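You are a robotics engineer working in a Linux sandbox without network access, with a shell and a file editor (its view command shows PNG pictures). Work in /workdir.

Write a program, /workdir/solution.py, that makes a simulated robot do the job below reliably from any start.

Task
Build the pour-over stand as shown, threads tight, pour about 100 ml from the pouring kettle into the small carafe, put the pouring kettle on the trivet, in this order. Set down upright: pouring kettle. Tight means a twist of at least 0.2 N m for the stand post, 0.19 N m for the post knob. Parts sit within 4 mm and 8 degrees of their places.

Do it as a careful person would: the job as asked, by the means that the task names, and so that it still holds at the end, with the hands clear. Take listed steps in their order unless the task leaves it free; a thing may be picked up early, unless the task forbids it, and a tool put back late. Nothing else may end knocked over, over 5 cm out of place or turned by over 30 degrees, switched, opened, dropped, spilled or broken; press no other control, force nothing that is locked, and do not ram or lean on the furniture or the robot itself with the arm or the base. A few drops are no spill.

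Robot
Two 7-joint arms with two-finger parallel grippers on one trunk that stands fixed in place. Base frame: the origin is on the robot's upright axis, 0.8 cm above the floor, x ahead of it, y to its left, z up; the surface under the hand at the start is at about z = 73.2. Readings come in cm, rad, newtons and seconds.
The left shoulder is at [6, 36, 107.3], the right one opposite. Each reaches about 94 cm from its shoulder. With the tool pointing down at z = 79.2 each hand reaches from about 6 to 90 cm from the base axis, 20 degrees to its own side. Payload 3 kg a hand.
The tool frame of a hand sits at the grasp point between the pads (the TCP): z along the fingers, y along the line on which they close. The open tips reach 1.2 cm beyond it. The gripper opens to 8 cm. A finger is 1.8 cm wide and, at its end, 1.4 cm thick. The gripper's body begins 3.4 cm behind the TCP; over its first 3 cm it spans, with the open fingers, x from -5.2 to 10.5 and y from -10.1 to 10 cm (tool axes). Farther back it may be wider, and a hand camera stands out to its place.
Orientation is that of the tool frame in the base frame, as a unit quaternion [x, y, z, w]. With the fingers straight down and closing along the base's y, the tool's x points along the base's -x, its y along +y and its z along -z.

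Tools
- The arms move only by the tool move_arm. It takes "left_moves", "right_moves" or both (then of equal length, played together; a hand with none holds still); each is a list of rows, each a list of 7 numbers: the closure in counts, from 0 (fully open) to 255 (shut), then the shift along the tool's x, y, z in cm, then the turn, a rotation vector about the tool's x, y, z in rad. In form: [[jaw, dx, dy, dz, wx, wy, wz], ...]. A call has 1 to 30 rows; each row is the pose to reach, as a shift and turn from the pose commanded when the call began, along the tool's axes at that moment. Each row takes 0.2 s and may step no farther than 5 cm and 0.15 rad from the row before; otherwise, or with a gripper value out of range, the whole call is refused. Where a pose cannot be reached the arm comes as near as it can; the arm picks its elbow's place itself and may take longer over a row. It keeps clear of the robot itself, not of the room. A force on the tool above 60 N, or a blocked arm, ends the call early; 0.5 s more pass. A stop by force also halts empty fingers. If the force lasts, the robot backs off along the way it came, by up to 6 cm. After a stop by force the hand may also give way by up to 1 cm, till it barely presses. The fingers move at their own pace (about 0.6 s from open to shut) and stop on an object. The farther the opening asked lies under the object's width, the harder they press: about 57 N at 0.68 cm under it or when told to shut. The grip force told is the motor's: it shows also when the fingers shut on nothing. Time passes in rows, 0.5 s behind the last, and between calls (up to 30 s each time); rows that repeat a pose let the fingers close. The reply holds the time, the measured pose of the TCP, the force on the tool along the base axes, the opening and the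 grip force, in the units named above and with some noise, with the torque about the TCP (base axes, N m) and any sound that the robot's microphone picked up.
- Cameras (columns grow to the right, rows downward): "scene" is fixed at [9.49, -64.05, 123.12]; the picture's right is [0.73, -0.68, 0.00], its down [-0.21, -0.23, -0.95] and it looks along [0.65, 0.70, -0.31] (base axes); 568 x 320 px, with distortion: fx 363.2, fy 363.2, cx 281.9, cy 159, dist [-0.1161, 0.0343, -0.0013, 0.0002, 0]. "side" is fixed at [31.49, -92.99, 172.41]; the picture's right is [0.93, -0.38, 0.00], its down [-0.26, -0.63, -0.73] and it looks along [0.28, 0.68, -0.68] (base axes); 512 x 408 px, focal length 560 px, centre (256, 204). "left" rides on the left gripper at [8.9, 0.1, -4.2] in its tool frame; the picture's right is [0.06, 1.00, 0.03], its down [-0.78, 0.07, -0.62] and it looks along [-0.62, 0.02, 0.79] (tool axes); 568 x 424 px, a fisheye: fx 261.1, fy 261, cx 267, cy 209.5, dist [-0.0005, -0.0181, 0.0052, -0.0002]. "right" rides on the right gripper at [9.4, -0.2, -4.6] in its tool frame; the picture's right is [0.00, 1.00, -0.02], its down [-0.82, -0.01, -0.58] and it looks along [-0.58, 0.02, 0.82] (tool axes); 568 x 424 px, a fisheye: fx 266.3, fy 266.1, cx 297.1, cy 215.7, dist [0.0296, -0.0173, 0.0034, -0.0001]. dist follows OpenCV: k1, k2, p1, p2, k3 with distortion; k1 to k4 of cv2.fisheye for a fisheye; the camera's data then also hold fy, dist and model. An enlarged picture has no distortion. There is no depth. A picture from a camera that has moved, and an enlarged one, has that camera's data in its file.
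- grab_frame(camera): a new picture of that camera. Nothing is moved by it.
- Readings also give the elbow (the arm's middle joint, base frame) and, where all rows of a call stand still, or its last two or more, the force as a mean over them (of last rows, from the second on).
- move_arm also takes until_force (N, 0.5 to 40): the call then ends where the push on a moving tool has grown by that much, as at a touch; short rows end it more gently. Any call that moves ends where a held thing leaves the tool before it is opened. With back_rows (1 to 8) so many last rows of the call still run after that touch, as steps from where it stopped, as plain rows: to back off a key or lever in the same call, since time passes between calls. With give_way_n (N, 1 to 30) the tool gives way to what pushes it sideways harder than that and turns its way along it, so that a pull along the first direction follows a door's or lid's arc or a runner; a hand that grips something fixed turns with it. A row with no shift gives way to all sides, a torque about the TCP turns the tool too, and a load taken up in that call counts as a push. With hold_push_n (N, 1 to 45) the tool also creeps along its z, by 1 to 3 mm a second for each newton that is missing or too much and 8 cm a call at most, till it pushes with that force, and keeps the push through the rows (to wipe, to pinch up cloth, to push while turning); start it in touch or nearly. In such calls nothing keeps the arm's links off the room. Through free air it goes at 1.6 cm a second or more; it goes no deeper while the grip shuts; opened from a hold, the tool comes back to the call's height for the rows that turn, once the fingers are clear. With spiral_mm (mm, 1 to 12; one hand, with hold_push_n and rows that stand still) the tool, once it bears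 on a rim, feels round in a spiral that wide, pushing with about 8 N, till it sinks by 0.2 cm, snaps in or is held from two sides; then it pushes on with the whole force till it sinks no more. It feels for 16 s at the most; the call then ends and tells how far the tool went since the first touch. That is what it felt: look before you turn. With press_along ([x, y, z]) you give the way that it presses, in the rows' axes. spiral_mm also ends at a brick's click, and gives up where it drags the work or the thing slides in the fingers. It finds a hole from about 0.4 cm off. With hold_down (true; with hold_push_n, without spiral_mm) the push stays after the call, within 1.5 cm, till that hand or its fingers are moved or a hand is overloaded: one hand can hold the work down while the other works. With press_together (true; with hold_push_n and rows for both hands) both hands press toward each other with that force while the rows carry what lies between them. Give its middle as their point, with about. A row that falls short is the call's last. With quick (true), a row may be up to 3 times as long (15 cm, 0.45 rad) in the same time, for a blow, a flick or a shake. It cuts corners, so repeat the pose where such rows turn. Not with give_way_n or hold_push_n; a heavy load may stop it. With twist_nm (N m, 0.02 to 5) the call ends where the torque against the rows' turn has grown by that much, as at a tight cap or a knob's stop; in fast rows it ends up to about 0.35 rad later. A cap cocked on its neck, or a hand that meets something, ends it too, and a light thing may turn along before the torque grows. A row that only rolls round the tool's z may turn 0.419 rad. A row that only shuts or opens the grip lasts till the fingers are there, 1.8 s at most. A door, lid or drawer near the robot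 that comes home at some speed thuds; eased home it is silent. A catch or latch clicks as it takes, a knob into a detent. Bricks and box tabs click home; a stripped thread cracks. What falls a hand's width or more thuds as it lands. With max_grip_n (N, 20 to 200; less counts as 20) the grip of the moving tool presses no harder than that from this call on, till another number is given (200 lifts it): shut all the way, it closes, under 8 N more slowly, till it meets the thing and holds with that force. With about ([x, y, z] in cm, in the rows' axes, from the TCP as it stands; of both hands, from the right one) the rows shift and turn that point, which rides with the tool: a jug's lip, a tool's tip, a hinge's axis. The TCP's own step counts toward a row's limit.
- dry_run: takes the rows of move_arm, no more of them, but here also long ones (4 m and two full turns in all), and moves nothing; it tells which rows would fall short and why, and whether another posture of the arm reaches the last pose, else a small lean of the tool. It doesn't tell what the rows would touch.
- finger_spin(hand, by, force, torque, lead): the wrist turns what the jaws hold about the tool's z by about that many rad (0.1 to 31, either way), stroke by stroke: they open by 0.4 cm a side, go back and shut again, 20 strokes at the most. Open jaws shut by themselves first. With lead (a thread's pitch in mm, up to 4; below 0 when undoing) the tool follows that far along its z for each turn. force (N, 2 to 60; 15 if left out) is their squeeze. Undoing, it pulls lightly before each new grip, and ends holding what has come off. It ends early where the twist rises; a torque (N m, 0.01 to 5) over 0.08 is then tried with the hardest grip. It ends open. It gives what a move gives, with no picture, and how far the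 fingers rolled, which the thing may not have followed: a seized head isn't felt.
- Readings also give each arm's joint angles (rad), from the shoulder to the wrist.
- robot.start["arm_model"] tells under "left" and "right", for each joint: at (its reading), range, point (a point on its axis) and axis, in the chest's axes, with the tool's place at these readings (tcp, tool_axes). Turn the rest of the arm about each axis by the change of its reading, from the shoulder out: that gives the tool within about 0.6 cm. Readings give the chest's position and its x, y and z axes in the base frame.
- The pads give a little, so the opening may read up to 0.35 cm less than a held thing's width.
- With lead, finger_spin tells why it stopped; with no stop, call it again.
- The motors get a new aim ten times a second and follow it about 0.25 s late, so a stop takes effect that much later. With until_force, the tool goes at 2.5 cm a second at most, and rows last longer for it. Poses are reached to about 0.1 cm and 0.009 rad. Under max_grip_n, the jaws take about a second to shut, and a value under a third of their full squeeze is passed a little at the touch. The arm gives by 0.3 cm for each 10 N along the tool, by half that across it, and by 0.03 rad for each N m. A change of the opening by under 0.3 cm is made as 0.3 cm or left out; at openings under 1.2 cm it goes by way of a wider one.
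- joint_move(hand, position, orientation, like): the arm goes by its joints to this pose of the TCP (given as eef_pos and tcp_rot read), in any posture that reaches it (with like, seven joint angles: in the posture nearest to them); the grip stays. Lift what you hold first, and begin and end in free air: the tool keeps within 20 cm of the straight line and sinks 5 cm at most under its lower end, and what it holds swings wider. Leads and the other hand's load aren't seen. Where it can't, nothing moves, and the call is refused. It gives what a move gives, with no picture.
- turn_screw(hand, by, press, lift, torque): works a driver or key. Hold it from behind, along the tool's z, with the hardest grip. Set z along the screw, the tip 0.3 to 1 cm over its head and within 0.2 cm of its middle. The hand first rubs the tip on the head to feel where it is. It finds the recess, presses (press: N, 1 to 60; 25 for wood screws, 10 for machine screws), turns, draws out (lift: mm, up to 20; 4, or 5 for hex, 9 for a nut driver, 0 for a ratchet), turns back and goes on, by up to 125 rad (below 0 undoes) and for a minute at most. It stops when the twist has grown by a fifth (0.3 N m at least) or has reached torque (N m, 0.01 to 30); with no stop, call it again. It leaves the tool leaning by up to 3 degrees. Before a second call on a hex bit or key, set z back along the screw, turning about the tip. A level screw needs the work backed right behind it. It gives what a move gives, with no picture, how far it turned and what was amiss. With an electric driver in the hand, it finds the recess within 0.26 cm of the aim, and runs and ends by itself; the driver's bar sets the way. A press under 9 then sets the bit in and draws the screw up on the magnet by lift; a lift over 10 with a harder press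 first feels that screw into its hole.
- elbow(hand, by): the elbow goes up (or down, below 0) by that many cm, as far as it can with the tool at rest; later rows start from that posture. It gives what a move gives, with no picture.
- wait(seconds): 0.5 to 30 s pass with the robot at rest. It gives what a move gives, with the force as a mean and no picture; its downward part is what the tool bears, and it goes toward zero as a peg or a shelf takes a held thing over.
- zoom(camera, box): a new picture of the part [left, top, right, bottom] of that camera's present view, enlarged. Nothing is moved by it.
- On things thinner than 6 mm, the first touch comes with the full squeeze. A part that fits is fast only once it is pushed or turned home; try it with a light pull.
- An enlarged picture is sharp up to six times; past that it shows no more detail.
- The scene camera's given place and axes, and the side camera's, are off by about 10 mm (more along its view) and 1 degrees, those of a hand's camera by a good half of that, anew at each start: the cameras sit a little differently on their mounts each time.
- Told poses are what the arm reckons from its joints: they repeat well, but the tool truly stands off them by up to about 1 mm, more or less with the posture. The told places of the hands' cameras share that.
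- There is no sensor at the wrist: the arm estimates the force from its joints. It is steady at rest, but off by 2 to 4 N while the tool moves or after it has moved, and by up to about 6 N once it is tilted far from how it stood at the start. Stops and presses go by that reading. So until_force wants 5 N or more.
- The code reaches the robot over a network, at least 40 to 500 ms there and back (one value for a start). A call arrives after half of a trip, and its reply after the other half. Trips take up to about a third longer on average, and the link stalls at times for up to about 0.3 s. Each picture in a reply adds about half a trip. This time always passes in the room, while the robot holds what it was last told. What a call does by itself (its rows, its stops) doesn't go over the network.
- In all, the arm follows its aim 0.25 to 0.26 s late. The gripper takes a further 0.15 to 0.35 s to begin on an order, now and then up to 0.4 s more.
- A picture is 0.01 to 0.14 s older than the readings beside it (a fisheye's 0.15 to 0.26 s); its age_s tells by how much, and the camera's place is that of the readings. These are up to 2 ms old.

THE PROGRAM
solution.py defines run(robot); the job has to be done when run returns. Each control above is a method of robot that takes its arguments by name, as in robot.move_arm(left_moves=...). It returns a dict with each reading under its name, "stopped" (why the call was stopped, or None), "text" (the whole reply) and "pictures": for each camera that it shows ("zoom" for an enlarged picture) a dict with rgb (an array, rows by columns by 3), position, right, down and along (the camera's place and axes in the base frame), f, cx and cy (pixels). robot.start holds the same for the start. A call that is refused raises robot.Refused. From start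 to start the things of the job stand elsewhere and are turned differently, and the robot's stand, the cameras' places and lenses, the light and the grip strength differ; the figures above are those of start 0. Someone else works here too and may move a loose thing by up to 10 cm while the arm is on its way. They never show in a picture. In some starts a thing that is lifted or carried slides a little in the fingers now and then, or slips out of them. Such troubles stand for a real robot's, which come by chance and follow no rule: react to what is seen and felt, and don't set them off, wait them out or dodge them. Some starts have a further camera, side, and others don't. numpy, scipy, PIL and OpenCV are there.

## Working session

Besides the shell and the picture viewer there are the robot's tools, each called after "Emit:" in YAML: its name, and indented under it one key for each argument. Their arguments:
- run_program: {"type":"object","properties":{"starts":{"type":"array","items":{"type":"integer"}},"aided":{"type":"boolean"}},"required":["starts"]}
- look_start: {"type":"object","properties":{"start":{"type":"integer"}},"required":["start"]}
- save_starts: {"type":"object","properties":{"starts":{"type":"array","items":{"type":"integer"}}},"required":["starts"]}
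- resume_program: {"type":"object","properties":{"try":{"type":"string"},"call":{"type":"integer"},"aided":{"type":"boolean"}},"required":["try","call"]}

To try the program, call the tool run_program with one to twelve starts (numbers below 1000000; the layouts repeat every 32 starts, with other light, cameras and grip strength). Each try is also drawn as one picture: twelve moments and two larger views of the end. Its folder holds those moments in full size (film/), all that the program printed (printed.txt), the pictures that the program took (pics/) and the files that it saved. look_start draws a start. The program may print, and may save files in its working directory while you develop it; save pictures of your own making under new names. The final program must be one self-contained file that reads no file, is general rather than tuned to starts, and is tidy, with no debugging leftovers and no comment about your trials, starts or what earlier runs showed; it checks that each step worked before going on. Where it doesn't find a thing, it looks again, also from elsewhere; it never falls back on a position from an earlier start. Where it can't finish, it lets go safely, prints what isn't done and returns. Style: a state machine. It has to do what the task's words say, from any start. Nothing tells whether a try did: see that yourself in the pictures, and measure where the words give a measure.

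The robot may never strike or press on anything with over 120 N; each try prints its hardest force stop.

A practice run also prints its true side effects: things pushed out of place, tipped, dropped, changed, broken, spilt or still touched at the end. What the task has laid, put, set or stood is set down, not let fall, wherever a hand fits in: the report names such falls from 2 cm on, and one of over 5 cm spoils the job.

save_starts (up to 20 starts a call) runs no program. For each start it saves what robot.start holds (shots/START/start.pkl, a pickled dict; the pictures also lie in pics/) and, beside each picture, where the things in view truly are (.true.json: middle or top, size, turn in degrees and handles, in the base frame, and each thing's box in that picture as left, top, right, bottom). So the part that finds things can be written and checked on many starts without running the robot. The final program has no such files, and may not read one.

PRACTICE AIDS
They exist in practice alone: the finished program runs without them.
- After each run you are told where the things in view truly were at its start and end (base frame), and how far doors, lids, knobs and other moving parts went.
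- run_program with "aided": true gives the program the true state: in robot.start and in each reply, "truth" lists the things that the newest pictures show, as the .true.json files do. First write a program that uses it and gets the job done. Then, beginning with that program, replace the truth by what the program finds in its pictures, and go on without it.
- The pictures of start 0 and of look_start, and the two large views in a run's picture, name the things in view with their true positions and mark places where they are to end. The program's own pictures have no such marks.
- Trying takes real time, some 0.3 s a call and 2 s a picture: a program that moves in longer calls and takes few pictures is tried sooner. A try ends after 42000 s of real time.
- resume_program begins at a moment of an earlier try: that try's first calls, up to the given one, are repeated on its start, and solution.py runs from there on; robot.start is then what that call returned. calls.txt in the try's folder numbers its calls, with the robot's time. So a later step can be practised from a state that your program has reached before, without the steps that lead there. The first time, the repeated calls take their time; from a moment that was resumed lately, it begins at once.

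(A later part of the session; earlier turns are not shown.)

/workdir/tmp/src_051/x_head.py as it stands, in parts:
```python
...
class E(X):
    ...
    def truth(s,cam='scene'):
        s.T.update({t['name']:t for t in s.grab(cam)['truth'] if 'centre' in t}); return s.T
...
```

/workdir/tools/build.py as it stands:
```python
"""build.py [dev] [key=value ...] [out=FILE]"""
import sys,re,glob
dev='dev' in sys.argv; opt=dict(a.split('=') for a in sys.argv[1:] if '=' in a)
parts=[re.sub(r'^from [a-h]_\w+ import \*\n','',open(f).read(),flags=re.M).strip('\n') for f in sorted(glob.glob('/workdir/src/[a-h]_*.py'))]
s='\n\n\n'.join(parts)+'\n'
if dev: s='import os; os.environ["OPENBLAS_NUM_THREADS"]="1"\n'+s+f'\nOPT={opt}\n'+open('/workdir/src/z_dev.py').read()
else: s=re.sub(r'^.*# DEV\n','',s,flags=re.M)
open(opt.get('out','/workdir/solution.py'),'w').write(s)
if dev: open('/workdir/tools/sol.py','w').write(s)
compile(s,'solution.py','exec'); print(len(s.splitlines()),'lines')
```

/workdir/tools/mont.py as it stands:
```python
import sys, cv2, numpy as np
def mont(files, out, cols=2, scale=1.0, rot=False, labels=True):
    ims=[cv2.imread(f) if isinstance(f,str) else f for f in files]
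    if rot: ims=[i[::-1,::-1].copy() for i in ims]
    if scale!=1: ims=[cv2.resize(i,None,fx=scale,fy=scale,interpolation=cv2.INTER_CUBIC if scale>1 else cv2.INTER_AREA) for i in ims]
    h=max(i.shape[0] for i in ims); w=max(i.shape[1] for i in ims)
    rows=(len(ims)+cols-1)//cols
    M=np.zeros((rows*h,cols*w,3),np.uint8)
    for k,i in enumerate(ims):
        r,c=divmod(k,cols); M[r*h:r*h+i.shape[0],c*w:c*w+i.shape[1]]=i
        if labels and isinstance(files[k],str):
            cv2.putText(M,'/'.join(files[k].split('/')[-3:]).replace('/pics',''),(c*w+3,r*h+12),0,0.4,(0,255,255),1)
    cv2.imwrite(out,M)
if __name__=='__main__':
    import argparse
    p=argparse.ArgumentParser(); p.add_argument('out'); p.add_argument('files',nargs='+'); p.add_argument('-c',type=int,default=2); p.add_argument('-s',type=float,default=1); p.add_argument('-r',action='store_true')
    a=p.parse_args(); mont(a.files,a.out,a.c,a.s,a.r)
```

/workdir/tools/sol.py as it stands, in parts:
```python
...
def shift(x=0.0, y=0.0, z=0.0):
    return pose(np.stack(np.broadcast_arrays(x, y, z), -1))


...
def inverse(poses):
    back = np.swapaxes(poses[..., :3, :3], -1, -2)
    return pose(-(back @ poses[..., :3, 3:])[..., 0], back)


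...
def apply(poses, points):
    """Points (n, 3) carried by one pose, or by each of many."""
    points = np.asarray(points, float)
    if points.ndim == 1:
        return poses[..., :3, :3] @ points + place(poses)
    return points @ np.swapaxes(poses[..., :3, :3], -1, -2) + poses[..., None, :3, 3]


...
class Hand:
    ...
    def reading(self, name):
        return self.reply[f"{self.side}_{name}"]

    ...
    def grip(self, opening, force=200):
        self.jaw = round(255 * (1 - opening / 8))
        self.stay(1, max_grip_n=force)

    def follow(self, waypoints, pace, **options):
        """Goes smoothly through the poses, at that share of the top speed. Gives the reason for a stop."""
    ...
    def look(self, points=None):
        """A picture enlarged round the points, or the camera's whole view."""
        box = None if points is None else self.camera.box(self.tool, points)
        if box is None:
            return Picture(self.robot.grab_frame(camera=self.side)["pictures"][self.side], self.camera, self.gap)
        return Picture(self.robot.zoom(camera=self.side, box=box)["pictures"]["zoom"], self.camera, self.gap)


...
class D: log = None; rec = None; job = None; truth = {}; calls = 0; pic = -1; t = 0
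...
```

Emit:
run_program:
  starts: [71,72,76,77,78,79,96,97,98,99,100,101]
  aided: true

```text
start 71: the program ran to its end; ended at 380 s after 233 calls; force stops 0; side effects: none; picture: runs/053_start71/film.png
truly, at the start (base frame, cm): cork pad middle [52.7, 18.4, 75.3], turned -60.0 degrees; small carafe middle [59.6, 27.1, 80.8], turned 109.0 degrees; brass arm middle [57.6, 5.7, 75.6], turned -65.0 degrees; cone dripper middle [72.7, 29.4, 78.2], turned -89.0 degrees; stand post middle [69.3, 36.7, 75.9], turned -129.0 degrees; post knob middle [67.1, 18.3, 75.6], turned 158.0 degrees; pouring kettle middle [69.1, -24.8, 79.8], turned 7.0 degrees; trivet top [63.6, -10.5, 75.4], turned -167.0 degrees
truly, at the end (base frame, cm): cork pad middle [73.1, 2.7, 76.7], turned -118.0 degrees; small carafe middle [65.5, 36.0, 78.6], turned -106.0 degrees; brass arm middle [57.6, 5.7, 75.6], turned -65.0 degrees; cone dripper middle [82.8, -12.8, 78.2], turned 159.0 degrees; stand post middle [69.3, 36.7, 75.9], turned -129.0 degrees; post knob middle [67.1, 18.3, 75.6], turned 158.0 degrees; pouring kettle middle [69.1, -24.8, 79.8], turned 7.0 degrees; trivet top [63.6, -10.5, 75.4], turned -167.0 degrees; pour-over stand leaflet middle [100.4, 9.3, 87.9], turned -80.0 degrees; lid middle [87.2, 66.3, 101.6], turned -62.0 degrees; stand base middle [71.5, 5.5, 76.1], turned -61.0 degrees; orange marmalade jar middle [87.2, 66.3, 96.8], turned -62.0 degrees
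truly, parts that move: sample box inner wall turns from 90 (shut) to 0 (open) degrees: -0 at the start, -0 to -0 on the way, -0 at the end; sample box wall top turns from 90 (shut) to 0 (open) degrees: -0 at the start, -0 to -0 on the way, -0 at the end; sample box front wall turns from 90 (shut) to 0 (open) degrees: -0 at the start, -0 to -0 on the way, -0 at the end; sample box left front ear turns from 90 (shut) to 0 (open) degrees: -0 at the start, -0 to -0 on the way, -0 at the end; sample box right front ear turns from 90 (shut) to 0 (open) degrees: -0 at the start, -0 to -0 on the way, -0 at the end
Trouble in CHECK: the carafe is not in its place
Trouble in PICK: the carafe has been moved
Trouble in CHECK: the carafe is not in its place
Trouble in SEARCH: the carafe was not found
Trouble in SEARCH: the carafe was not found
Trouble in SEARCH: the carafe was not found
poured 0 cpu 67

start 72: the program ran to its end; ended at 988 s after 583 calls; force stops 0; side effects: none; picture: runs/053_start72/film.png
truly, at the start (base frame, cm): cork pad middle [63.4, -7.0, 74.0], turned -89.0 degrees; small carafe middle [67.0, 5.2, 79.5], turned -16.0 degrees; brass arm middle [58.6, -17.2, 74.3], turned -96.0 degrees; cone dripper middle [85.3, -9.9, 76.9], turned -164.0 degrees; stand post middle [72.1, -9.5, 74.7], turned 28.0 degrees; post knob middle [61.5, 1.0, 74.3], turned -115.0 degrees; pouring kettle middle [58.5, -51.6, 78.4], turned 9.0 degrees; trivet top [56.0, -34.2, 74.0], turned 147.0 degrees
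truly, at the end (base frame, cm): cork pad middle [70.8, -27.3, 75.4], turned -99.0 degrees; small carafe middle [70.8, -27.5, 82.0], turned -24.0 degrees; brass arm middle [73.3, -24.5, 90.8], turned -130.0 degrees; cone dripper middle [70.9, -27.4, 92.2], turned 142.0 degrees; stand post middle [76.8, -20.3, 84.1], turned 112.0 degrees; post knob middle [76.8, -20.3, 92.8], turned -173.0 degrees; pouring kettle middle [55.4, -34.1, 79.2], turned -15.0 degrees; trivet top [56.0, -34.2, 74.0], turned 147.0 degrees
truly, parts that move: sample box inner wall turns from 90 (shut) to 0 (open) degrees: -0 at the start, -0 to -0 on the way, -0 at the end; sample box wall top turns from 90 (shut) to 0 (open) degrees: -0 at the start, -0 to -0 on the way, -0 at the end; sample box left front ear turns from 90 (shut) to 0 (open) degrees: -0 at the start, -0 to -0 on the way, -0 at the end; sample box front wall turns from 90 (shut) to 0 (open) degrees: -0 at the start, -0 to -0 on the way, -0 at the end; sample box right front ear turns from 90 (shut) to 0 (open) degrees: -0 at the start, -0 to -0 on the way, -0 at the end; sample box left side turns from 90 (shut) to 0 (open) degrees: -0 at the start, -0 to -0 on the way, -0 at the end
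Trouble in CHECK: the brass arm is not in its place
poured 103 cpu 80

start 76: the program ran to its end; ended at 1068 s after 613 calls; force stops 0; side effects: none; picture: runs/053_start76/film.png
truly, at the start (base frame, cm): cork pad middle [81.0, 20.3, 74.9], turned -89.0 degrees; small carafe middle [62.2, 14.9, 80.3], turned -69.0 degrees; brass arm middle [58.1, -6.2, 75.2], turned -99.0 degrees; cone dripper middle [73.9, 12.5, 77.7], turned -115.0 degrees; stand post middle [57.0, 26.0, 75.3], turned 89.0 degrees; post knob middle [82.6, 11.6, 75.1], turned 105.0 degrees; pouring kettle middle [75.4, -34.0, 79.3], turned 176.0 degrees; trivet top [58.0, -22.3, 74.9], turned -174.0 degrees; trivet middle [58.0, -22.3, 74.6], turned -84.0 degrees
truly, at the end (base frame, cm): cork pad middle [72.1, -9.0, 76.3], turned -18.0 degrees; small carafe middle [72.2, -9.0, 82.8], turned -77.0 degrees; brass arm middle [71.8, -5.1, 91.7], turned -87.0 degrees; cone dripper middle [72.0, -9.0, 93.0], turned -123.0 degrees; stand post middle [71.5, 0.3, 84.9], turned -171.0 degrees; post knob middle [71.5, 0.3, 93.6], turned 106.0 degrees; pouring kettle middle [58.4, -21.8, 80.1], turned -136.0 degrees; trivet top [58.0, -22.3, 74.9], turned -174.0 degrees
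truly, parts that move: sample box inner wall turns from 90 (shut) to 0 (open) degrees: -0 at the start, -0 to -0 on the way, -0 at the end; sample box wall top turns from 90 (shut) to 0 (open) degrees: -0 at the start, -0 to -0 on the way, -0 at the end; sample box front wall turns from 90 (shut) to 0 (open) degrees: -0 at the start, -0 to -0 on the way, -0 at the end; sample box left front ear turns from 90 (shut) to 0 (open) degrees: -0 at the start, -0 to -0 on the way, -0 at the end; sample box right front ear turns from 90 (shut) to 0 (open) degrees: -0 at the start, -0 to -0 on the way, -0 at the end; sample box right side turns from 90 (shut) to 0 (open) degrees: -0 at the start, -0 to -0 on the way, -0 at the end; sample box left side turns from 90 (shut) to 0 (open) degrees: -0 at the start, -0 to -0 on the way, -0 at the end
poured 100 cpu 87

start 77: the program ran to its end; ended at 1200 s after 589 calls; force stops 0; side effects: none; picture: runs/053_start77/film.png
truly, at the start (base frame, cm): cork pad middle [78.7, 22.1, 75.4], turned -175.0 degrees; small carafe middle [72.4, 31.1, 80.8], turned -115.0 degrees; brass arm middle [62.3, 2.2, 75.7], turned -68.0 degrees; cone dripper middle [88.9, 13.0, 78.2], turned -4.0 degrees; stand post middle [67.9, 23.9, 76.1], turned 113.0 degrees; post knob middle [92.4, 30.9, 75.6], turned 142.0 degrees; pouring kettle middle [83.0, -28.6, 79.8], turned -12.0 degrees; trivet top [65.1, -14.7, 75.4], turned 172.0 degrees; trivet middle [65.1, -14.7, 75.1], turned -98.0 degrees
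truly, at the end (base frame, cm): cork pad middle [76.4, 0.7, 76.8], turned 34.0 degrees; small carafe middle [76.2, 0.7, 83.3], turned 153.0 degrees; brass arm middle [76.5, 4.5, 92.2], turned -92.0 degrees; cone dripper middle [76.3, 0.7, 93.5], turned 21.0 degrees; stand post middle [76.7, 9.9, 85.4], turned -106.0 degrees; post knob middle [76.7, 9.9, 94.1], turned -69.0 degrees; pouring kettle middle [65.1, -14.2, 80.6], turned -105.0 degrees; trivet top [65.1, -14.7, 75.4], turned 172.0 degrees
truly, parts that move: sample box inner wall turns from 90 (shut) to 0 (open) degrees: -0 at the start, -0 to -0 on the way, -0 at the end; sample box wall top turns from 90 (shut) to 0 (open) degrees: -0 at the start, -0 to -0 on the way, -0 at the end; sample box front wall turns from 90 (shut) to 0 (open) degrees: -0 at the start, -0 to -0 on the way, -0 at the end; sample box right front ear turns from 90 (shut) to 0 (open) degrees: -0 at the start, -0 to -0 on the way, -0 at the end; sample box left front ear turns from 90 (shut) to 0 (open) degrees: -0 at the start, -0 to -0 on the way, -0 at the end; sample box right side turns from 90 (shut) to 0 (open) degrees: -0 at the start, -0 to -0 on the way, -0 at the end
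poured 101 cpu 90

start 78: the program ran to its end; ended at 973 s after 532 calls; force stops 0; side effects: none; picture: runs/053_start78/film.png
truly, at the start (base frame, cm): cork pad middle [60.8, 10.4, 74.3], turned -88.0 degrees; small carafe middle [80.1, 25.2, 79.8], turned -1.0 degrees; brass arm middle [63.2, -2.1, 74.6], turned -110.0 degrees; cone dripper middle [82.3, 13.4, 77.2], turned -85.0 degrees; stand post middle [67.4, 27.2, 74.7], turned 139.0 degrees; post knob middle [59.9, 17.7, 74.6], turned -142.0 degrees; pouring kettle middle [77.4, -33.1, 78.7], turned -95.0 degrees; trivet top [63.0, -20.4, 74.4], turned 174.0 degrees
truly, at the end (base frame, cm): cork pad middle [74.2, -5.1, 75.7], turned -96.0 degrees; small carafe middle [74.1, -5.3, 82.3], turned -86.0 degrees; brass arm middle [75.6, -1.4, 91.1], turned -116.0 degrees; cone dripper middle [74.0, -4.9, 92.5], turned -94.0 degrees; stand post middle [77.9, 3.4, 84.4], turned -148.0 degrees; post knob middle [77.9, 3.4, 93.1], turned -155.0 degrees; pouring kettle middle [62.4, -20.5, 79.5], turned 0.0 degrees; trivet top [63.0, -20.4, 74.4], turned 174.0 degrees
truly, parts that move: sample box inner wall turns from 90 (shut) to 0 (open) degrees: -0 at the start, -0 to -0 on the way, -0 at the end; sample box wall top turns from 90 (shut) to 0 (open) degrees: -0 at the start, -0 to -0 on the way, -0 at the end; sample box front wall turns from 90 (shut) to 0 (open) degrees: -0 at the start, -0 to -0 on the way, -0 at the end; sample box left front ear turns from 90 (shut) to 0 (open) degrees: -0 at the start, -0 to -0 on the way, -0 at the end; sample box right front ear turns from 90 (shut) to 0 (open) degrees: -0 at the start, -0 to -0 on the way, -0 at the end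; sample box right side turns from 90 (shut) to 0 (open) degrees: -0 at the start, -0 to -0 on the way, -0 at the end; sample box back wall turns from 90 (shut) to 0 (open) degrees: -0 at the start, -0 to -0 on the way, -0 at the end; sample box left side turns from 90 (shut) to 0 (open) degrees: -0 at the start, -0 to -0 on the way, -0 at the end
poured 98 cpu 69

start 79: the program ran to its end; ended at 969 s after 535 calls; force stops 0; side effects: none; picture: runs/053_start79/film.png
truly, at the start (base frame, cm): cork pad middle [67.7, 17.9, 74.2], turned -78.0 degrees; small carafe middle [92.2, 29.7, 79.6], turned -141.0 degrees; brass arm middle [63.4, 5.8, 74.5], turned -115.0 degrees; cone dripper middle [85.5, 20.4, 77.0], turned 85.0 degrees; stand post middle [74.7, 27.3, 74.9], turned -96.0 degrees; post knob middle [69.5, 28.4, 74.4], turned -89.0 degrees; pouring kettle middle [74.3, -24.7, 78.6], turned -165.0 degrees; trivet top [62.4, -11.6, 74.2], turned 166.0 degrees; trivet middle [62.4, -11.6, 73.9], turned -104.0 degrees
truly, at the end (base frame, cm): cork pad middle [77.5, 1.0, 75.6], turned 37.0 degrees; small carafe middle [77.4, 0.9, 82.1], turned 177.0 degrees; brass arm middle [77.1, 4.8, 91.0], turned -87.0 degrees; cone dripper middle [77.3, 0.9, 92.3], turned 88.0 degrees; stand post middle [76.9, 10.2, 84.2], turned 153.0 degrees; post knob middle [76.9, 10.2, 92.9], turned -127.0 degrees; pouring kettle middle [63.1, -11.4, 79.4], turned -165.0 degrees; trivet top [62.4, -11.6, 74.2], turned 166.0 degrees
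truly, parts that move: sample box inner wall turns from 90 (shut) to 0 (open) degrees: -0 at the start, -0 to -0 on the way, -0 at the end; sample box wall top turns from 90 (shut) to 0 (open) degrees: -0 at the start, -0 to -0 on the way, -0 at the end; sample box front wall turns from 90 (shut) to 0 (open) degrees: -0 at the start, -0 to -0 on the way, -0 at the end; sample box left front ear turns from 90 (shut) to 0 (open) degrees: -0 at the start, -0 to -0 on the way, -0 at the end; sample box right front ear turns from 90 (shut) to 0 (open) degrees: -0 at the start, -0 to -0 on the way, -0 at the end; sample box right side turns from 90 (shut) to 0 (open) degrees: -0 at the start, -0 to -0 on the way, -0 at the end
poured 101 cpu 73

start 96: the program ran to its end; ended at 1069 s after 604 calls; force stops 0; side effects: none; picture: runs/053_start96/film.png
truly, at the start (base frame, cm): cork pad middle [62.5, 13.9, 73.9], turned -75.0 degrees; small carafe middle [70.0, 16.1, 79.3], turned -132.0 degrees; brass arm middle [59.6, -2.7, 74.2], turned 116.0 degrees; cone dripper middle [81.8, 12.9, 76.7], turned -177.0 degrees; stand post middle [62.5, 27.8, 74.6], turned -170.0 degrees; post knob middle [58.8, 20.1, 74.1], turned -63.0 degrees; pouring kettle middle [76.2, -31.9, 78.3], turned -170.0 degrees; trivet top [71.3, -19.2, 73.9], turned 174.0 degrees; trivet middle [71.3, -19.2, 73.6], turned -96.0 degrees
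truly, at the end (base frame, cm): cork pad middle [76.9, -3.6, 75.3], turned -27.0 degrees; small carafe middle [76.6, -3.6, 81.8], turned -143.0 degrees; brass arm middle [73.9, -1.0, 90.7], turned -42.0 degrees; cone dripper middle [76.8, -3.5, 92.0], turned -159.0 degrees; stand post middle [69.9, 2.6, 83.9], turned -24.0 degrees; post knob middle [69.9, 2.5, 92.6], turned -87.0 degrees; pouring kettle middle [72.0, -19.1, 79.1], turned -165.0 degrees; trivet top [71.3, -19.2, 73.9], turned 174.0 degrees
truly, parts that move: sample box inner wall turns from 90 (shut) to 0 (open) degrees: -0 at the start, -0 to -0 on the way, -0 at the end; sample box wall top turns from 90 (shut) to 0 (open) degrees: -0 at the start, -0 to -0 on the way, -0 at the end; sample box front wall turns from 90 (shut) to 0 (open) degrees: -0 at the start, -0 to -0 on the way, -0 at the end; sample box left front ear turns from 90 (shut) to 0 (open) degrees: -0 at the start, -0 to -0 on the way, -0 at the end; sample box right front ear turns from 90 (shut) to 0 (open) degrees: -0 at the start, -0 to -0 on the way, -0 at the end; sample box right back ear turns from 90 (shut) to 0 (open) degrees: 0 at the start, 0 to 0 on the way, 0 at the end; sample box back wall turns from 90 (shut) to 0 (open) degrees: -0 at the start, -0 to -0 on the way, -0 at the end; sample box right side turns from 90 (shut) to 0 (open) degrees: -0 at the start, -0 to -0 on the way, -0 at the end
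poured 101 cpu 75

start 97: the program did not end by itself; ended at 48 s after 36 calls; force stops 0; side effects: none; picture: runs/053_start97/film.png
truly, at the start (base frame, cm): cork pad middle [66.8, 25.3, 73.9], turned -93.0 degrees; small carafe middle [73.5, 40.3, 79.4], turned -32.0 degrees; brass arm middle [67.0, 9.7, 74.2], turned -76.0 degrees; cone dripper middle [89.3, 29.6, 76.8], turned -49.0 degrees; stand post middle [72.3, 32.6, 74.7], turned 141.0 degrees; post knob middle [60.7, 35.6, 74.2], turned 170.0 degrees; pouring kettle middle [79.8, -18.2, 78.4], turned -162.0 degrees; trivet top [71.8, -7.5, 74.0], turned -155.0 degrees
truly, at the end (base frame, cm): cork pad middle [66.8, 25.3, 73.9], turned -93.0 degrees; small carafe middle [73.5, 40.3, 79.4], turned -32.0 degrees; brass arm middle [67.0, 9.7, 74.2], turned -76.0 degrees; cone dripper middle [89.3, 29.6, 76.8], turned -49.0 degrees; stand post middle [72.3, 32.6, 74.7], turned 141.0 degrees; post knob middle [60.7, 35.6, 74.2], turned 170.0 degrees; pouring kettle middle [79.8, -18.2, 78.4], turned -162.0 degrees; trivet top [71.8, -7.5, 74.0], turned -155.0 degrees; stand base middle [81.0, 10.9, 74.7], turned -50.0 degrees; trivet middle [71.8, -7.5, 73.6], turned -65.0 degrees

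start 98: the program ran to its end; ended at 1350 s after 674 calls; force stops 0; side effects: none; picture: runs/053_start98/film.png
truly, at the start (base frame, cm): cork pad middle [81.1, 22.2, 75.1], turned 99.0 degrees; small carafe middle [71.6, 21.5, 80.6], turned -105.0 degrees; brass arm middle [60.2, 0.7, 75.4], turned -90.0 degrees; cone dripper middle [81.3, 12.2, 78.0], turned 119.0 degrees; stand post middle [61.4, 26.7, 75.7], turned 152.0 degrees; post knob middle [58.4, 12.8, 75.4], turned -38.0 degrees; pouring kettle middle [81.6, -25.2, 79.5], turned 174.0 degrees; trivet top [61.4, -20.0, 75.1], turned -160.0 degrees; trivet middle [61.4, -20.0, 74.8], turned -70.0 degrees
truly, at the end (base frame, cm): cork pad middle [72.5, -7.8, 76.5], turned -6.0 degrees; small carafe middle [72.4, -7.7, 83.1], turned -100.0 degrees; brass arm middle [72.8, -3.9, 91.9], turned -87.0 degrees; cone dripper middle [73.0, -7.7, 93.3], turned 104.0 degrees; stand post middle [72.5, 1.5, 85.2], turned -97.0 degrees; post knob middle [72.5, 1.5, 93.9], turned -71.0 degrees; pouring kettle middle [62.0, -19.6, 80.3], turned -148.0 degrees; trivet top [61.4, -20.0, 75.1], turned -160.0 degrees
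truly, parts that move: sample box inner wall turns from 90 (shut) to 0 (open) degrees: -0 at the start, -0 to -0 on the way, -0 at the end; sample box wall top turns from 90 (shut) to 0 (open) degrees: -0 at the start, -0 to -0 on the way, -0 at the end; sample box left front ear turns from 90 (shut) to 0 (open) degrees: -0 at the start, -0 to -0 on the way, -0 at the end; sample box front wall turns from 90 (shut) to 0 (open) degrees: -0 at the start, -0 to -0 on the way, -0 at the end; sample box right front ear turns from 90 (shut) to 0 (open) degrees: -0 at the start, -0 to -0 on the way, -0 at the end; sample box right side turns from 90 (shut) to 0 (open) degrees: -0 at the start, -0 to -0 on the way, -0 at the end; sample box left side turns from 90 (shut) to 0 (open) degrees: -0 at the start, -0 to -0 on the way, -0 at the end
Trouble in LIFT: the cork pad sags in the fingers
Trouble in LIFT: the cork pad sags in the fingers
Trouble in SEAT: the post did not come to rest in its place
poured 106 cpu 98

start 99: the program ran to its end; ended at 965 s after 539 calls; force stops 0; side effects: none; picture: runs/053_start99/film.png
truly, at the start (base frame, cm): cork pad middle [64.7, 41.9, 75.6], turned 124.0 degrees; small carafe middle [67.3, 27.8, 81.0], turned 48.0 degrees; brass arm middle [61.8, 12.7, 75.9], turned -87.0 degrees; cone dripper middle [74.8, 44.2, 78.4], turned -90.0 degrees; stand post middle [52.0, 42.1, 76.2], turned 62.0 degrees; post knob middle [54.9, 34.0, 75.8], turned -155.0 degrees; pouring kettle middle [79.1, -12.0, 80.0], turned 114.0 degrees; trivet top [63.7, -2.0, 75.6], turned -179.0 degrees; trivet middle [63.7, -2.0, 75.3], turned -89.0 degrees
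truly, at the end (base frame, cm): cork pad middle [74.9, 11.8, 77.0], turned 123.0 degrees; small carafe middle [74.8, 11.7, 83.5], turned 18.0 degrees; brass arm middle [73.9, 15.6, 92.4], turned -75.0 degrees; cone dripper middle [74.8, 11.9, 93.8], turned -166.0 degrees; stand post middle [72.6, 20.8, 85.6], turned -83.0 degrees; post knob middle [72.6, 20.8, 94.3], turned -167.0 degrees; pouring kettle middle [64.2, -2.5, 80.8], turned 134.0 degrees; trivet top [63.7, -2.0, 75.6], turned -179.0 degrees
truly, parts that move: sample box inner wall turns from 90 (shut) to 0 (open) degrees: -0 at the start, -0 to -0 on the way, -0 at the end; sample box wall top turns from 90 (shut) to 0 (open) degrees: -0 at the start, -0 to -0 on the way, -0 at the end; sample box front wall turns from 90 (shut) to 0 (open) degrees: -0 at the start, -0 to -0 on the way, -0 at the end; sample box left front ear turns from 90 (shut) to 0 (open) degrees: -0 at the start, -0 to -0 on the way, -0 at the end; sample box right front ear turns from 90 (shut) to 0 (open) degrees: -0 at the start, -0 to -0 on the way, -0 at the end
poured 104 cpu 75

start 100: the program ran to its end; ended at 992 s after 550 calls; force stops 0; side effects: none; picture: runs/053_start100/film.png
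truly, at the start (base frame, cm): cork pad middle [67.6, 12.4, 75.4], turned -108.0 degrees; small carafe middle [70.7, 28.1, 80.9], turned 95.0 degrees; brass arm middle [62.8, -1.1, 75.7], turned -106.0 degrees; cone dripper middle [84.6, 13.7, 78.3], turned -122.0 degrees; stand post middle [75.3, 14.8, 76.1], turned -38.0 degrees; post knob middle [82.7, 25.7, 75.7], turned -4.0 degrees; pouring kettle middle [72.4, -28.9, 79.8], turned -35.0 degrees; trivet top [62.1, -15.0, 75.4], turned -178.0 degrees
truly, at the end (base frame, cm): cork pad middle [76.0, -3.9, 76.8], turned -132.0 degrees; small carafe middle [76.0, -3.8, 83.4], turned 11.0 degrees; brass arm middle [76.6, -0.1, 92.2], turned -99.0 degrees; cone dripper middle [76.0, -3.9, 93.6], turned -103.0 degrees; stand post middle [77.4, 5.2, 85.5], turned -174.0 degrees; post knob middle [77.4, 5.2, 94.2], turned -7.0 degrees; pouring kettle middle [61.6, -14.8, 80.6], turned -15.0 degrees; trivet top [62.1, -15.0, 75.4], turned -178.0 degrees
truly, parts that move: sample box inner wall turns from 90 (shut) to 0 (open) degrees: -0 at the start, -0 to -0 on the way, -0 at the end; sample box wall top turns from 90 (shut) to 0 (open) degrees: -0 at the start, -0 to -0 on the way, -0 at the end; sample box left front ear turns from 90 (shut) to 0 (open) degrees: -0 at the start, -0 to -0 on the way, -0 at the end; sample box front wall turns from 90 (shut) to 0 (open) degrees: -0 at the start, -0 to -0 on the way, -0 at the end; sample box right front ear turns from 90 (shut) to 0 (open) degrees: -0 at the start, -0 to -0 on the way, -0 at the end; sample box right side turns from 90 (shut) to 0 (open) degrees: -0 at the start, -0 to -0 on the way, -0 at the end; sample box left side turns from 90 (shut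) to 0 (open) degrees: -0 at the start, -0 to -0 on the way, -0 at the end
poured 102 cpu 82

start 101: the program ran to its end; ended at 1024 s after 634 calls; force stops 0; side effects: none; picture: runs/053_start101/film.png
truly, at the start (base frame, cm): cork pad middle [59.7, 18.9, 74.9], turned -106.0 degrees; small carafe middle [61.8, 36.4, 80.3], turned -125.0 degrees; brass arm middle [56.7, 7.5, 75.2], turned -70.0 degrees; cone dripper middle [70.3, 22.7, 77.8], turned 102.0 degrees; stand post middle [84.2, 22.5, 75.6], turned 54.0 degrees; post knob middle [59.0, 26.8, 75.1], turned 11.0 degrees; pouring kettle middle [65.4, -24.3, 79.3], turned 9.0 degrees; trivet top [60.0, -9.5, 74.9], turned 167.0 degrees
truly, at the end (base frame, cm): cork pad middle [72.7, 2.0, 76.3], turned -137.0 degrees; small carafe middle [72.6, 2.1, 82.8], turned 144.0 degrees; brass arm middle [71.7, 5.9, 91.7], turned -77.0 degrees; cone dripper middle [72.5, 2.1, 93.1], turned 71.0 degrees; stand post middle [70.4, 11.1, 84.9], turned -179.0 degrees; post knob middle [70.4, 11.1, 93.6], turned -13.0 degrees; pouring kettle middle [59.4, -9.5, 80.1], turned 0.0 degrees; trivet top [60.0, -9.5, 74.9], turned 167.0 degrees
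truly, parts that move: sample box inner wall turns from 90 (shut) to 0 (open) degrees: -0 at the start, -0 to -0 on the way, -0 at the end; sample box wall top turns from 90 (shut) to 0 (open) degrees: -0 at the start, -0 to -0 on the way, -0 at the end; sample box front wall turns from 90 (shut) to 0 (open) degrees: -0 at the start, -0 to -0 on the way, -0 at the end; sample box left front ear turns from 90 (shut) to 0 (open) degrees: -0 at the start, -0 to -0 on the way, -0 at the end; sample box right front ear turns from 90 (shut) to 0 (open) degrees: -0 at the start, -0 to -0 on the way, -0 at the end; sample box right side turns from 90 (shut) to 0 (open) degrees: -0 at the start, -0 to -0 on the way, -0 at the end; sample box left side turns from 90 (shut) to 0 (open) degrees: -0 at the start, -0 to -0 on the way, -0 at the end
poured 101 cpu 89
```

```bash
cd /workdir; tail -8 runs/053_start97/log.txt | cut -c1-200; cat runs/053_start97/printed.txt | tail; tail -3 runs/053_start97/calls.txt | cut -c1-300; ls -la runs/053_start97; free -m; echo; sed -n '/^PLAN \[.carafe/,$p' runs/053_start71/log.txt | cut -c1-160 | head -90
```

```text
    room p7 base merit=[1.24 1.13 0.82 1.25]
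    room p7 room merit=[1.35 1.27 0.95 1.  ]
    room p7 leaflet merit=[1.23 1.23 1.23 1.24]
SURVEY ['cork pad'] left  call 16 t 13.6 cpu 3 cost 0.0
    search p15 kettle merit=[1.37 0.99 0.96]
    search p15 trivet merit=[1.51]
    search p15 dripper merit=[1.33]
    search p15 brass arm merit=[1.47 0.95 0.91]
34 47.5 s move_arm
35 47.8 s zoom
36 48.2 s zoom
total 10900
drwxr-xr-x   4 agent agent    4096 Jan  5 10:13 .
drwxr-xr-x 145 agent agent    4096 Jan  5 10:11 ..
-rw-r--r--   1 agent agent     626 Jan  1  1970 calls.txt
drwxr-xr-x   2 agent agent    4096 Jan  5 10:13 film
-rw-r--r--   1 agent agent 1187076 Jan  1  1970 film.png
-rw-r--r--   1 agent agent     415 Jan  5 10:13 log.txt
drwxr-xr-x   2 agent agent    4096 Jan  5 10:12 pics
-rw-r--r--   1 agent agent       0 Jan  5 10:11 printed.txt
-rw-r--r--   1 agent agent 9826668 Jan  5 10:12 rec.pkl
-rw-r--r--   1 agent agent  117483 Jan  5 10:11 solution.py
               total        used        free      shared  buff/cache   available
Mem:            3987         394        3352          13         486        3592
Swap:              0           0           0

PLAN ['carafe'] left  call 65 t 100.0 cpu 23 cost 0.8
PICK ['carafe'] left  call 65 t 100.0 cpu 25 cost 1.6
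    measure p27 carafe by=[ 0.   -0.09  0.  ] like=1.71 err=[-0.04 -0.09 -0.16]
    measure p28 carafe by=[ 0.03 -0.01  0.  ] like=1.75 err=[-0.01 -0.1  -0.16]
LIFT ['carafe'] left  call 75 t 118.6 cpu 26 cost 1.6
    hold p29 carafe by=[-0.   -0.   -0.03] rot=[ 0.02 -0.08 -0.01] like=1.77 err=[-0.03 -0.09 -0.11]
CARRY ['carafe'] left  call 77 t 121.1 cpu 26 cost 1.6
AIM ['carafe'] left  call 80 t 126.8 cpu 26 cost 0.8
    hold p30 carafe by=[ 0.02 -0.    0.45] rot=[0.02 0.1  0.01] like=1.8 err=[-0.08 -0.08 -0.11]
    measure p32 base by=[0.01 0.02 0.  ] like=1.4 err=[-0.05 -0.06 -0.09]
    measure p32 cork pad by=[0.08 0.06 0.  ] like=1.41 err=[ 0.03  0.07 -0.09]
    hold p33 carafe by=[0.01 0.   0.02] rot=[-0.06 -0.11  0.02] like=1.84 err=[-0.06 -0.05 -0.05]
    aim p33 miss=[ 0.02 -0.04]
SEAT ['carafe'] left  call 85 t 130.2 cpu 27 cost 0.8
    seat p33 high=0.16
RELEASE ['carafe'] left  call 86 t 134.9 cpu 27 cost 0.8
CHECK ['carafe'] left  call 88 t 139.5 cpu 27 cost 0.8
    measure p34 base by=[-0.06 -0.08  0.  ] like=1.35 err=[-0.02 -0.08 -0.09]
    check p34 carafe off=[-0.14  0.15  0.  ] rot=[ 0.07 -0.02 -0.  ] like=0.52 err=[ 0.43 -1.36 -7.15]
Trouble in CHECK: the carafe is not in its place
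RECOVER ['carafe'] left  call 89 t 139.5 cpu 27 cost 0.8
SEARCH ['carafe'] left  call 90 t 140.8 cpu 27 cost 0.8
    search p36 carafe merit=[0.5  0.49 0.37]
    around p37 carafe like=0.55
    search p37 carafe merit=[0.73 0.6  0.58]
    around p38 carafe like=0.59
    search p38 carafe merit=[0.78 0.77 0.63]
    around p39 carafe like=0.52
    search p39 carafe merit=[1.09 0.69 0.62]
SEARCH ['carafe'] left  call 110 t 173.5 cpu 33 cost 0.9
PLAN ['carafe'] left  call 110 t 173.5 cpu 33 cost 0.9
PICK ['carafe'] left via call 110 t 173.5 cpu 37 cost 14.7
    ! move_arm   {'heard': 'thud'}
    measure p41 dripper by=[-0.08  0.11 -0.  ] like=1.24 err=[-0.09  0.18 -0.18]
    measure p42 dripper by=[-0.05  0.04 -0.  ] like=1.19 err=[-0.14  0.21 -0.18]
LIFT ['carafe'] left via call 119 t 194.9 cpu 38 cost 14.7
    hold p43 dripper by=[-0.47 -0.    0.05] rot=[0.02 0.83 0.24] like=1.19 err=[-0.13  0.14 -0.12]
CARRY ['carafe'] left via call 121 t 197.4 cpu 38 cost 14.7
AIM ['carafe'] left via call 125 t 209.0 cpu 39 cost 1.6
    hold p44 dripper by=[ 0.01 -0.    0.01] rot=[ 0.06  0.04 -0.07] like=1.31 err=[ 0.23 -0.09 -0.12]
    hold p46 dripper by=[0. 0. 0.] rot=[ 0.03  0.04 -0.01] like=1.31 err=[ 0.25 -0.05 -0.08]
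    aim p46 miss=[-0. -0.]
SEAT ['carafe'] left via call 129 t 211.3 cpu 40 cost 1.6
    seat p46 high=0.12
RELEASE ['carafe'] left via call 131 t 220.7 cpu 40 cost 1.6
PLAN ['carafe'] left via call 133 t 225.4 cpu 40 cost 1.6
PICK ['carafe'] left  call 133 t 225.4 cpu 41 cost 1.6
    around p47 carafe like=0.32
    around p48 carafe like=0.19
Trouble in PICK: the carafe has been moved
RECOVER ['carafe'] left  call 139 t 232.7 cpu 42 cost 1.6
SEARCH ['carafe'] left  call 140 t 234.3 cpu 42 cost 1.6
    search p50 carafe merit=[1.02 0.99 0.54]
    around p51 carafe like=0.21
    search p51 carafe merit=[1.3  1.27 0.5 ]
SEARCH ['carafe'] left  call 152 t 250.4 cpu 44 cost 0.8
PLAN ['carafe'] left  call 152 t 250.4 cpu 44 cost 0.8
CHECK ['carafe'] left  call 152 t 250.4 cpu 44 cost 0.8
    measure p52 base by=[ 0.    0.03 -0.  ] like=1.49 err=[-0.02 -0.05 -0.09]
    check p52 carafe off=[ 0.19 -0.   -0.05] rot=[0.29 0.39 0.16] like=0.22 err=[  7.76 -33.43   4.4 ]
Trouble in CHECK: the carafe is not in its place
RECOVER ['carafe'] left  call 155 t 254.7 cpu 45 cost 0.8
SEARCH ['carafe'] left  call 156 t 256.3 cpu 45 cost 0.8
    search p54 carafe merit=[0.42 0.38 0.37]
    around p55 carafe like=0.33
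    search p55 carafe merit=[0.36 0.35]
    around p56 carafe like=0.35
    search p56 carafe merit=[0.45 0.36 0.34]
    around p57 post like=1.06
    around p57 carafe like=0.44
    search p57 carafe merit=[0.5  0.45 0.45]
    around p58 post like=0.94
    around p58 carafe like=0.49
    search p58 carafe merit=[0.72 0.58 0.55]
Trouble in SEARCH: the carafe was not found
RECOVER ['carafe'] left  call 181 t 294.6 cpu 52 cost 1.1
SEARCH ['carafe'] left  call 182 t 297.2 cpu 52 cost 1.1
    search p60 carafe merit=[0.63 0.51 0.42]
    around p61 carafe like=0.37
    search p61 carafe merit=[0.47 0.43 0.3 ]
    around p62 carafe like=0.37
    search p62 carafe merit=[0.42 0.42 0.34]
    around p63 post like=0.89
    around p63 carafe like=0.44
    search p63 carafe merit=[0.46 0.46 0.44]
    around p64 post like=0.93
    around p64 carafe like=0.54
    search p64 carafe merit=[0.76 0.62 0.59]
Trouble in SEARCH: the carafe was not found
RECOVER ['carafe'] left  call 207 t 337.3 cpu 60 cost 1.6
```

```bash
cd /workdir/tools; python calls.py 053_start71 84 92 L; python calls.py 053_start71 110 113 L;  python rl.py 053:71 29,33,34,35 4 0.6; dmesg 2>/dev/null | tail -5; cat /sys/fs/cgroup/memory.events /sys/fs/cgroup/memory.max 2>/dev/null; sed -n 268,320p ../src/d_vision.py; cat surv.py | head -40
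```

```text
84 move_arm l t 130.2 [73.08, 2.63, 88.91] [0.8, -0.9, -1.2] [0.16, 0.04, 0.16] 4.24 
85 zoom l t None None None None None 
86 move_arm l until_force=6 t 134.9 [73.15, 2.58, 87.27] [0.6, 0.2, 0.4] [0.04, 0.01, 0.13] 4.24 stopped in row 18 (left hand): the force
87 move_arm l max_grip_n=200 t 136.2 [73.15, 2.58, 87.25] [0.3, -0.1, 0.1] [0.0, 0.0, 0.14] 7.44 
88 move_arm l t 139.5 [73.13, 2.64, 94.22] [0.7, 1.0, -1.8] [-0.16, 0.07, -0.01] 7.46 
89 zoom l t None None None None None 
90 move_arm l max_grip_n=200 t 140.8 [73.13, 2.64, 94.21] [0.8, 1.0, -1.5] [-0.16, 0.08, 0.0] 7.46 
91 move_arm l max_grip_n=200 t 142.1 [73.13, 2.63, 94.24] [0.9, 0.9, -1.9] [-0.15, 0.12, 0.02] 8.01 
92 joint_move l t 144.9 [64.66, 12.27, 126.34] [1.9, 0.6, 2.3] [0.05, 0.17, -0.01] 8.01 
110 zoom l t None None None None None 
111 move_arm l max_grip_n=200 t 180.4 [55.97, 34.5, 116.32] [1.7, -0.1, 1.9] [0.05, 0.19, 0.05] 2.55 
112 joint_move l t 184.3 [71.28, 21.98, 86.29] [-0.1, 0.9, -1.2] [-0.01, -0.03, 0.16] 2.55 
113 move_arm l t 185.2 [71.27, 21.99, 86.29] [-0.2, 0.8, -1.4] [0.0, -0.05, 0.16] 2.55 
    """Shifts a camera's mount till its fingers lie about where its pictures show them."""
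    shifts = np.mgrid[-1.5:1.6:0.25, -1.2:1.3:0.12, -1.5:1.6:0.12].reshape(3, -1).T
    score = 0
    for picture in finger_pictures:
        points, tangents, _ = (v[::3] for v in finger_wire(picture.gap).edges)
        held = picture.holds(apply(picture.tool, points))
        score += picture.edginess(apply(picture.tool, points[held] - shifts[:, None]),
                                  tangents[held] @ picture.tool[:3, :3].T, 0.14).sum(1)
    camera = finger_pictures[0].camera
    camera.mount = pose(shifts[np.argmax(score)]) @ camera.mount


class Sweep:
    """Looks for shapes all over a part of the table, by maps of edges and tones at each height."""

    def __init__(self, pictures, low, high, floor, step=0.4, slack=0.5):
        self.pictures, self.step, self.slack, self.levels = pictures, step, slack, {}
        self.grid = np.moveaxis(np.mgrid[low[0]:high[0]:step, low[1]:high[1]:step, floor:floor + 1:2][..., 0], 0, -1)

    def level(self, height):
        if height not in self.levels:
            points, total, count = self.grid + UP * height, np.zeros(self.grid.shape[:2] + (9,)), 0.3
            for picture in self.pictures:
                seen = picture.shows(points)
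                if seen.any():
                    ways = [picture.edginess(points[seen], heading(k * np.pi / 4), self.slack) for k in range(4)]
                    total[seen] += np.c_[(ways[0] - ways[2]) / 2, (ways[1] - ways[3]) / 2, picture.tones(points[seen])]
                    count += seen[..., None]
            self.levels[height] = np.moveaxis(total / count, -1, 0).astype(np.float32)
        return self.levels[height]

    def _gather(self, points, channels, weights):
        total = np.zeros(self.grid.shape[:2], np.float32)
        for point, channel, weight in zip(points, channels, weights):
            i, j = np.round(point[:2] / self.step).astype(int)
            source = self.level(round(point[2]))[channel, max(i, 0):i if i < 0 else None, max(j, 0):j if j < 0 else None]
            total[max(-i, 0):-i if i > 0 else None, max(-j, 0):-j if j > 0 else None] += np.float32(weight) * source
        return total

    def find(self, shape, rest, yaws, count):
        """The likeliest poses of a shape that lies as in the rest pose, turned by one of the yaws."""
        above = apply(inverse(rest), UP * 300)
        points, tangents, weight = shape.contour(above)
        some = np.searchsorted(np.cumsum(weight), (np.arange(70) + 0.5) / 70 * weight.sum())
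        spots, tones = shape.patches(above)
        few = slice(None, None, len(spots) // 30 + 1)
        scores = []
        for at in turn(z=yaws) @ rest:
            run = tangents[some] @ at[:3, :3].T
            score = self._gather(np.tile(apply(at, points[some]), (2, 1)), np.repeat([0, 1], 70),
                                 np.r_[run[:, 0] ** 2 - run[:, 1] ** 2, 2 * run[:, 0] * run[:, 1]] / 70)
            if len(spots):
                score *= 0.3 + self._gather(apply(at, spots[few]), tones[few] + 2, np.ones(30)) / len(spots[few])
"""surv.py RUN... : errors of the scene at the first PLAN (or last) snapshot against shots truth"""
from rl import *
import json
def truth(s):
    T={}
    for f in glob.glob(f'/workdir/shots/{s%32}/pics/000_*.true.json'):
        for t in json.load(open(f))['things']:
            c=t.get('centre') or t.get('top')
            if c: T[t['name']]=np.array(c)
    return T
if __name__=='__main__':
  for a in sys.argv[1:]:
    for d in sorted(glob.glob(f'/workdir/runs/{a}_*'),key=lambda d:int(d.split('start')[1])):
        s=int(d.split('start')[1]); T=truth(s); job=job_at(f'{a}:{s}',state='PLAN') if any(r[0]=='snap' and r[2]['state']=='PLAN' for r in records(os.path.basename(d))) else job_at(f'{a}:{s}'); sc=job.scene
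        m=[l.split('merit=')[1].strip() for l in open(d+'/log.txt') if 'merit=' in l and 'room' in l][:3]
        print(s,*m,end=' ')
        if 'room' in sc.poses:
            R=inverse(sc.poses['room']); print('z%.2f'%(sc.table-T['cork pad'][2]+.7),place(R@sc.poses['base'])[:2].round(1),place(R@sc.poses['leaflet'])[:2].round(1),np.degrees(yaw_of(R@sc.poses['leaflet'])).round(),*['%s %.1f'%(n,e) for n in LOOSE for e in [norm(apply(sc.poses[n],sc.shapes[n].middle)[:2]-T[TN[n]][:2]) if n in sc.poses else 99] if e>.25],end='')
        print()
```

View /workdir/tmp/a.png

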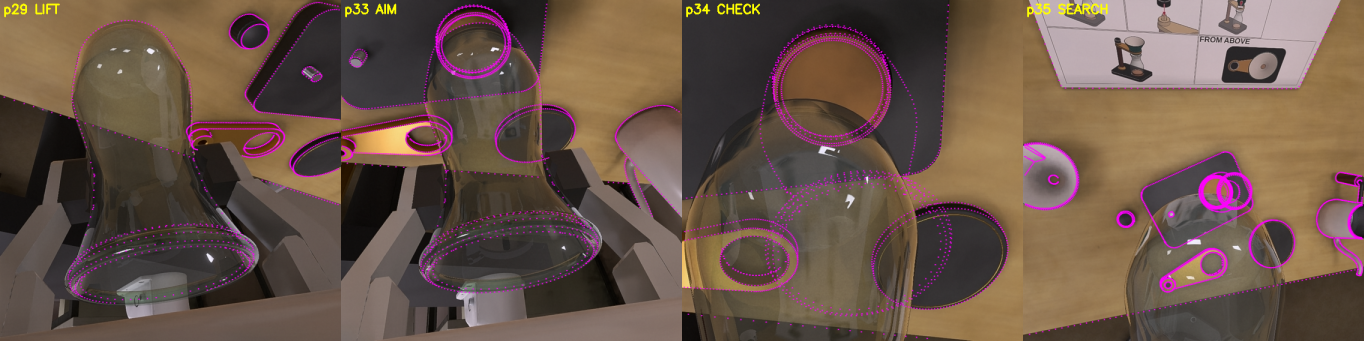

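```bash
cd /workdir && cat > tmp/exp_s.py <<'EOF'
def exp(job):
    h = job.hands[0]
    def tell(tag):
        h.look(apply(h.tool, [(-5,-6,-3),(5,6,-3),(-5,6,10),(5,-6,10)]))
        t = D.truth.get('small carafe'); print(tag, 'gap', h.gap, 'F', h.reading('force'), h.reading('grasp_force'), t and np.round(apply(inverse(h.tool), t['centre']), 2), t and t['centre'], t and t.get('size'))
    tell('held')
    h.grip(5.0); tell('5.0')
    h.grip(5.8); tell('5.8')
    h.grip(7.4); tell('7.4')
    h.grip(4.8); tell('4.8')
    h.follow([h.tool @ shift(z=0.6)], 0.05); tell('down')
    h.grip(7.4); tell('7.4')
    h.follow([h.tool @ shift(z=-3)], 0.1); tell('up')
EOF
python tools/build.py dev resume=053_start71 exp=exp_s.py
```

```text
2094 lines
```

Emit:
resume_program:
  try: "053_start71"
  call: 86
  aided: true

```text
start 71: the program ran to its end; ended at 149 s after 15 calls; force stops 0; side effects: none; picture: runs/054_start71/film.png
truly, at the start (base frame, cm): cork pad middle [52.7, 18.4, 75.3], turned -60.0 degrees; small carafe middle [59.6, 27.1, 80.8], turned 109.0 degrees; brass arm middle [57.6, 5.7, 75.6], turned -65.0 degrees; cone dripper middle [72.7, 29.4, 78.2], turned -89.0 degrees; stand post middle [69.3, 36.7, 75.9], turned -129.0 degrees; post knob middle [67.1, 18.3, 75.6], turned 158.0 degrees; pouring kettle middle [69.1, -24.8, 79.8], turned 7.0 degrees; trivet top [63.6, -10.5, 75.4], turned -167.0 degrees
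truly, at the end (base frame, cm): cork pad middle [73.2, 2.6, 76.7], turned -119.0 degrees; small carafe middle [73.3, 2.4, 83.3], turned 95.0 degrees; brass arm middle [57.6, 5.7, 75.6], turned -65.0 degrees; cone dripper middle [72.7, 29.4, 78.2], turned -89.0 degrees; stand post middle [69.3, 36.7, 75.9], turned -129.0 degrees; post knob middle [67.1, 18.3, 75.6], turned 158.0 degrees; pouring kettle middle [69.1, -24.8, 79.8], turned 7.0 degrees; trivet top [63.6, -10.5, 75.4], turned -167.0 degrees; stand base middle [71.5, 5.5, 76.1], turned -61.0 degrees; trivet middle [63.6, -10.5, 75.0], turned -77.0 degrees; pour-over stand leaflet middle [100.4, 9.3, 87.9], turned -80.0 degrees; sample box inner wall middle [77.6, -35.1, 74.8], turned to -0.0 degrees (shut 90.0, open 0.0); sample box wall top middle [78.2, -38.0, 74.8], turned to -0.0 degrees (shut 90.0, open 0.0)
truly, parts that move: sample box inner wall turns from 90 (shut) to 0 (open) degrees: -0 at the start, -0 to -0 on the way, -0 at the end; sample box wall top turns from 90 (shut) to 0 (open) degrees: -0 at the start, -0 to -0 on the way, -0 at the end; sample box front wall turns from 90 (shut) to 0 (open) degrees: -0 at the start, -0 to -0 on the way, -0 at the end; sample box left front ear turns from 90 (shut) to 0 (open) degrees: -0 at the start, -0 to -0 on the way, -0 at the end; sample box right front ear turns from 90 (shut) to 0 (open) degrees: -0 at the start, -0 to -0 on the way, -0 at the end
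held gap 4.24 F [0.6, 0.2, 0.4] 32.2 [ 0.2  -0.03  3.98] [73.3, 2.7, 83.3] [6.7, 6.5, 12.3]
5.0 gap 4.94 F [0.4, 0.0, 0.4] 0.0 [ 0.17 -0.39  3.98] [73.1, 3.0, 83.3] [6.7, 6.5, 12.3]
5.8 gap 5.85 F [-0.2, 0.3, 0.8] 0.2 [ 0.16 -0.59  3.88] [73.0, 3.2, 83.4] [6.7, 6.5, 12.3]
7.4 gap 7.44 F [-0.3, 0.1, 0.2] 0.0 [ 0.15 -1.18  3.75] [72.7, 3.7, 83.5] [6.7, 6.5, 12.3]
4.8 gap 4.84 F [-0.7, 0.8, 1.2] 0.2 [ 0.12 -0.28  3.99] [73.1, 2.9, 83.3] [6.7, 6.5, 12.3]
down gap 4.86 F [-0.2, 1.6, 9.9] 0.7 [ 0.1  -0.27  3.95] [73.1, 2.9, 83.3] [6.7, 6.5, 12.3]
7.4 gap 7.44 F [0.0, 0.2, -0.5] 0.0 [ 0.13 -1.15  3.73] [72.7, 3.7, 83.5] [6.7, 6.5, 12.3]
up gap 7.44 F [-0.1, -0.1, -0.6] 0.1 [0.08 0.31 6.39] [73.3, 2.4, 83.3] [6.7, 6.5, 12.3]
poured 0 cpu 1
```

```bash
cd /workdir/tools; python rl.py 054:71 0,2,3,7 2 1.0 plain
```

```text
(no output)
```

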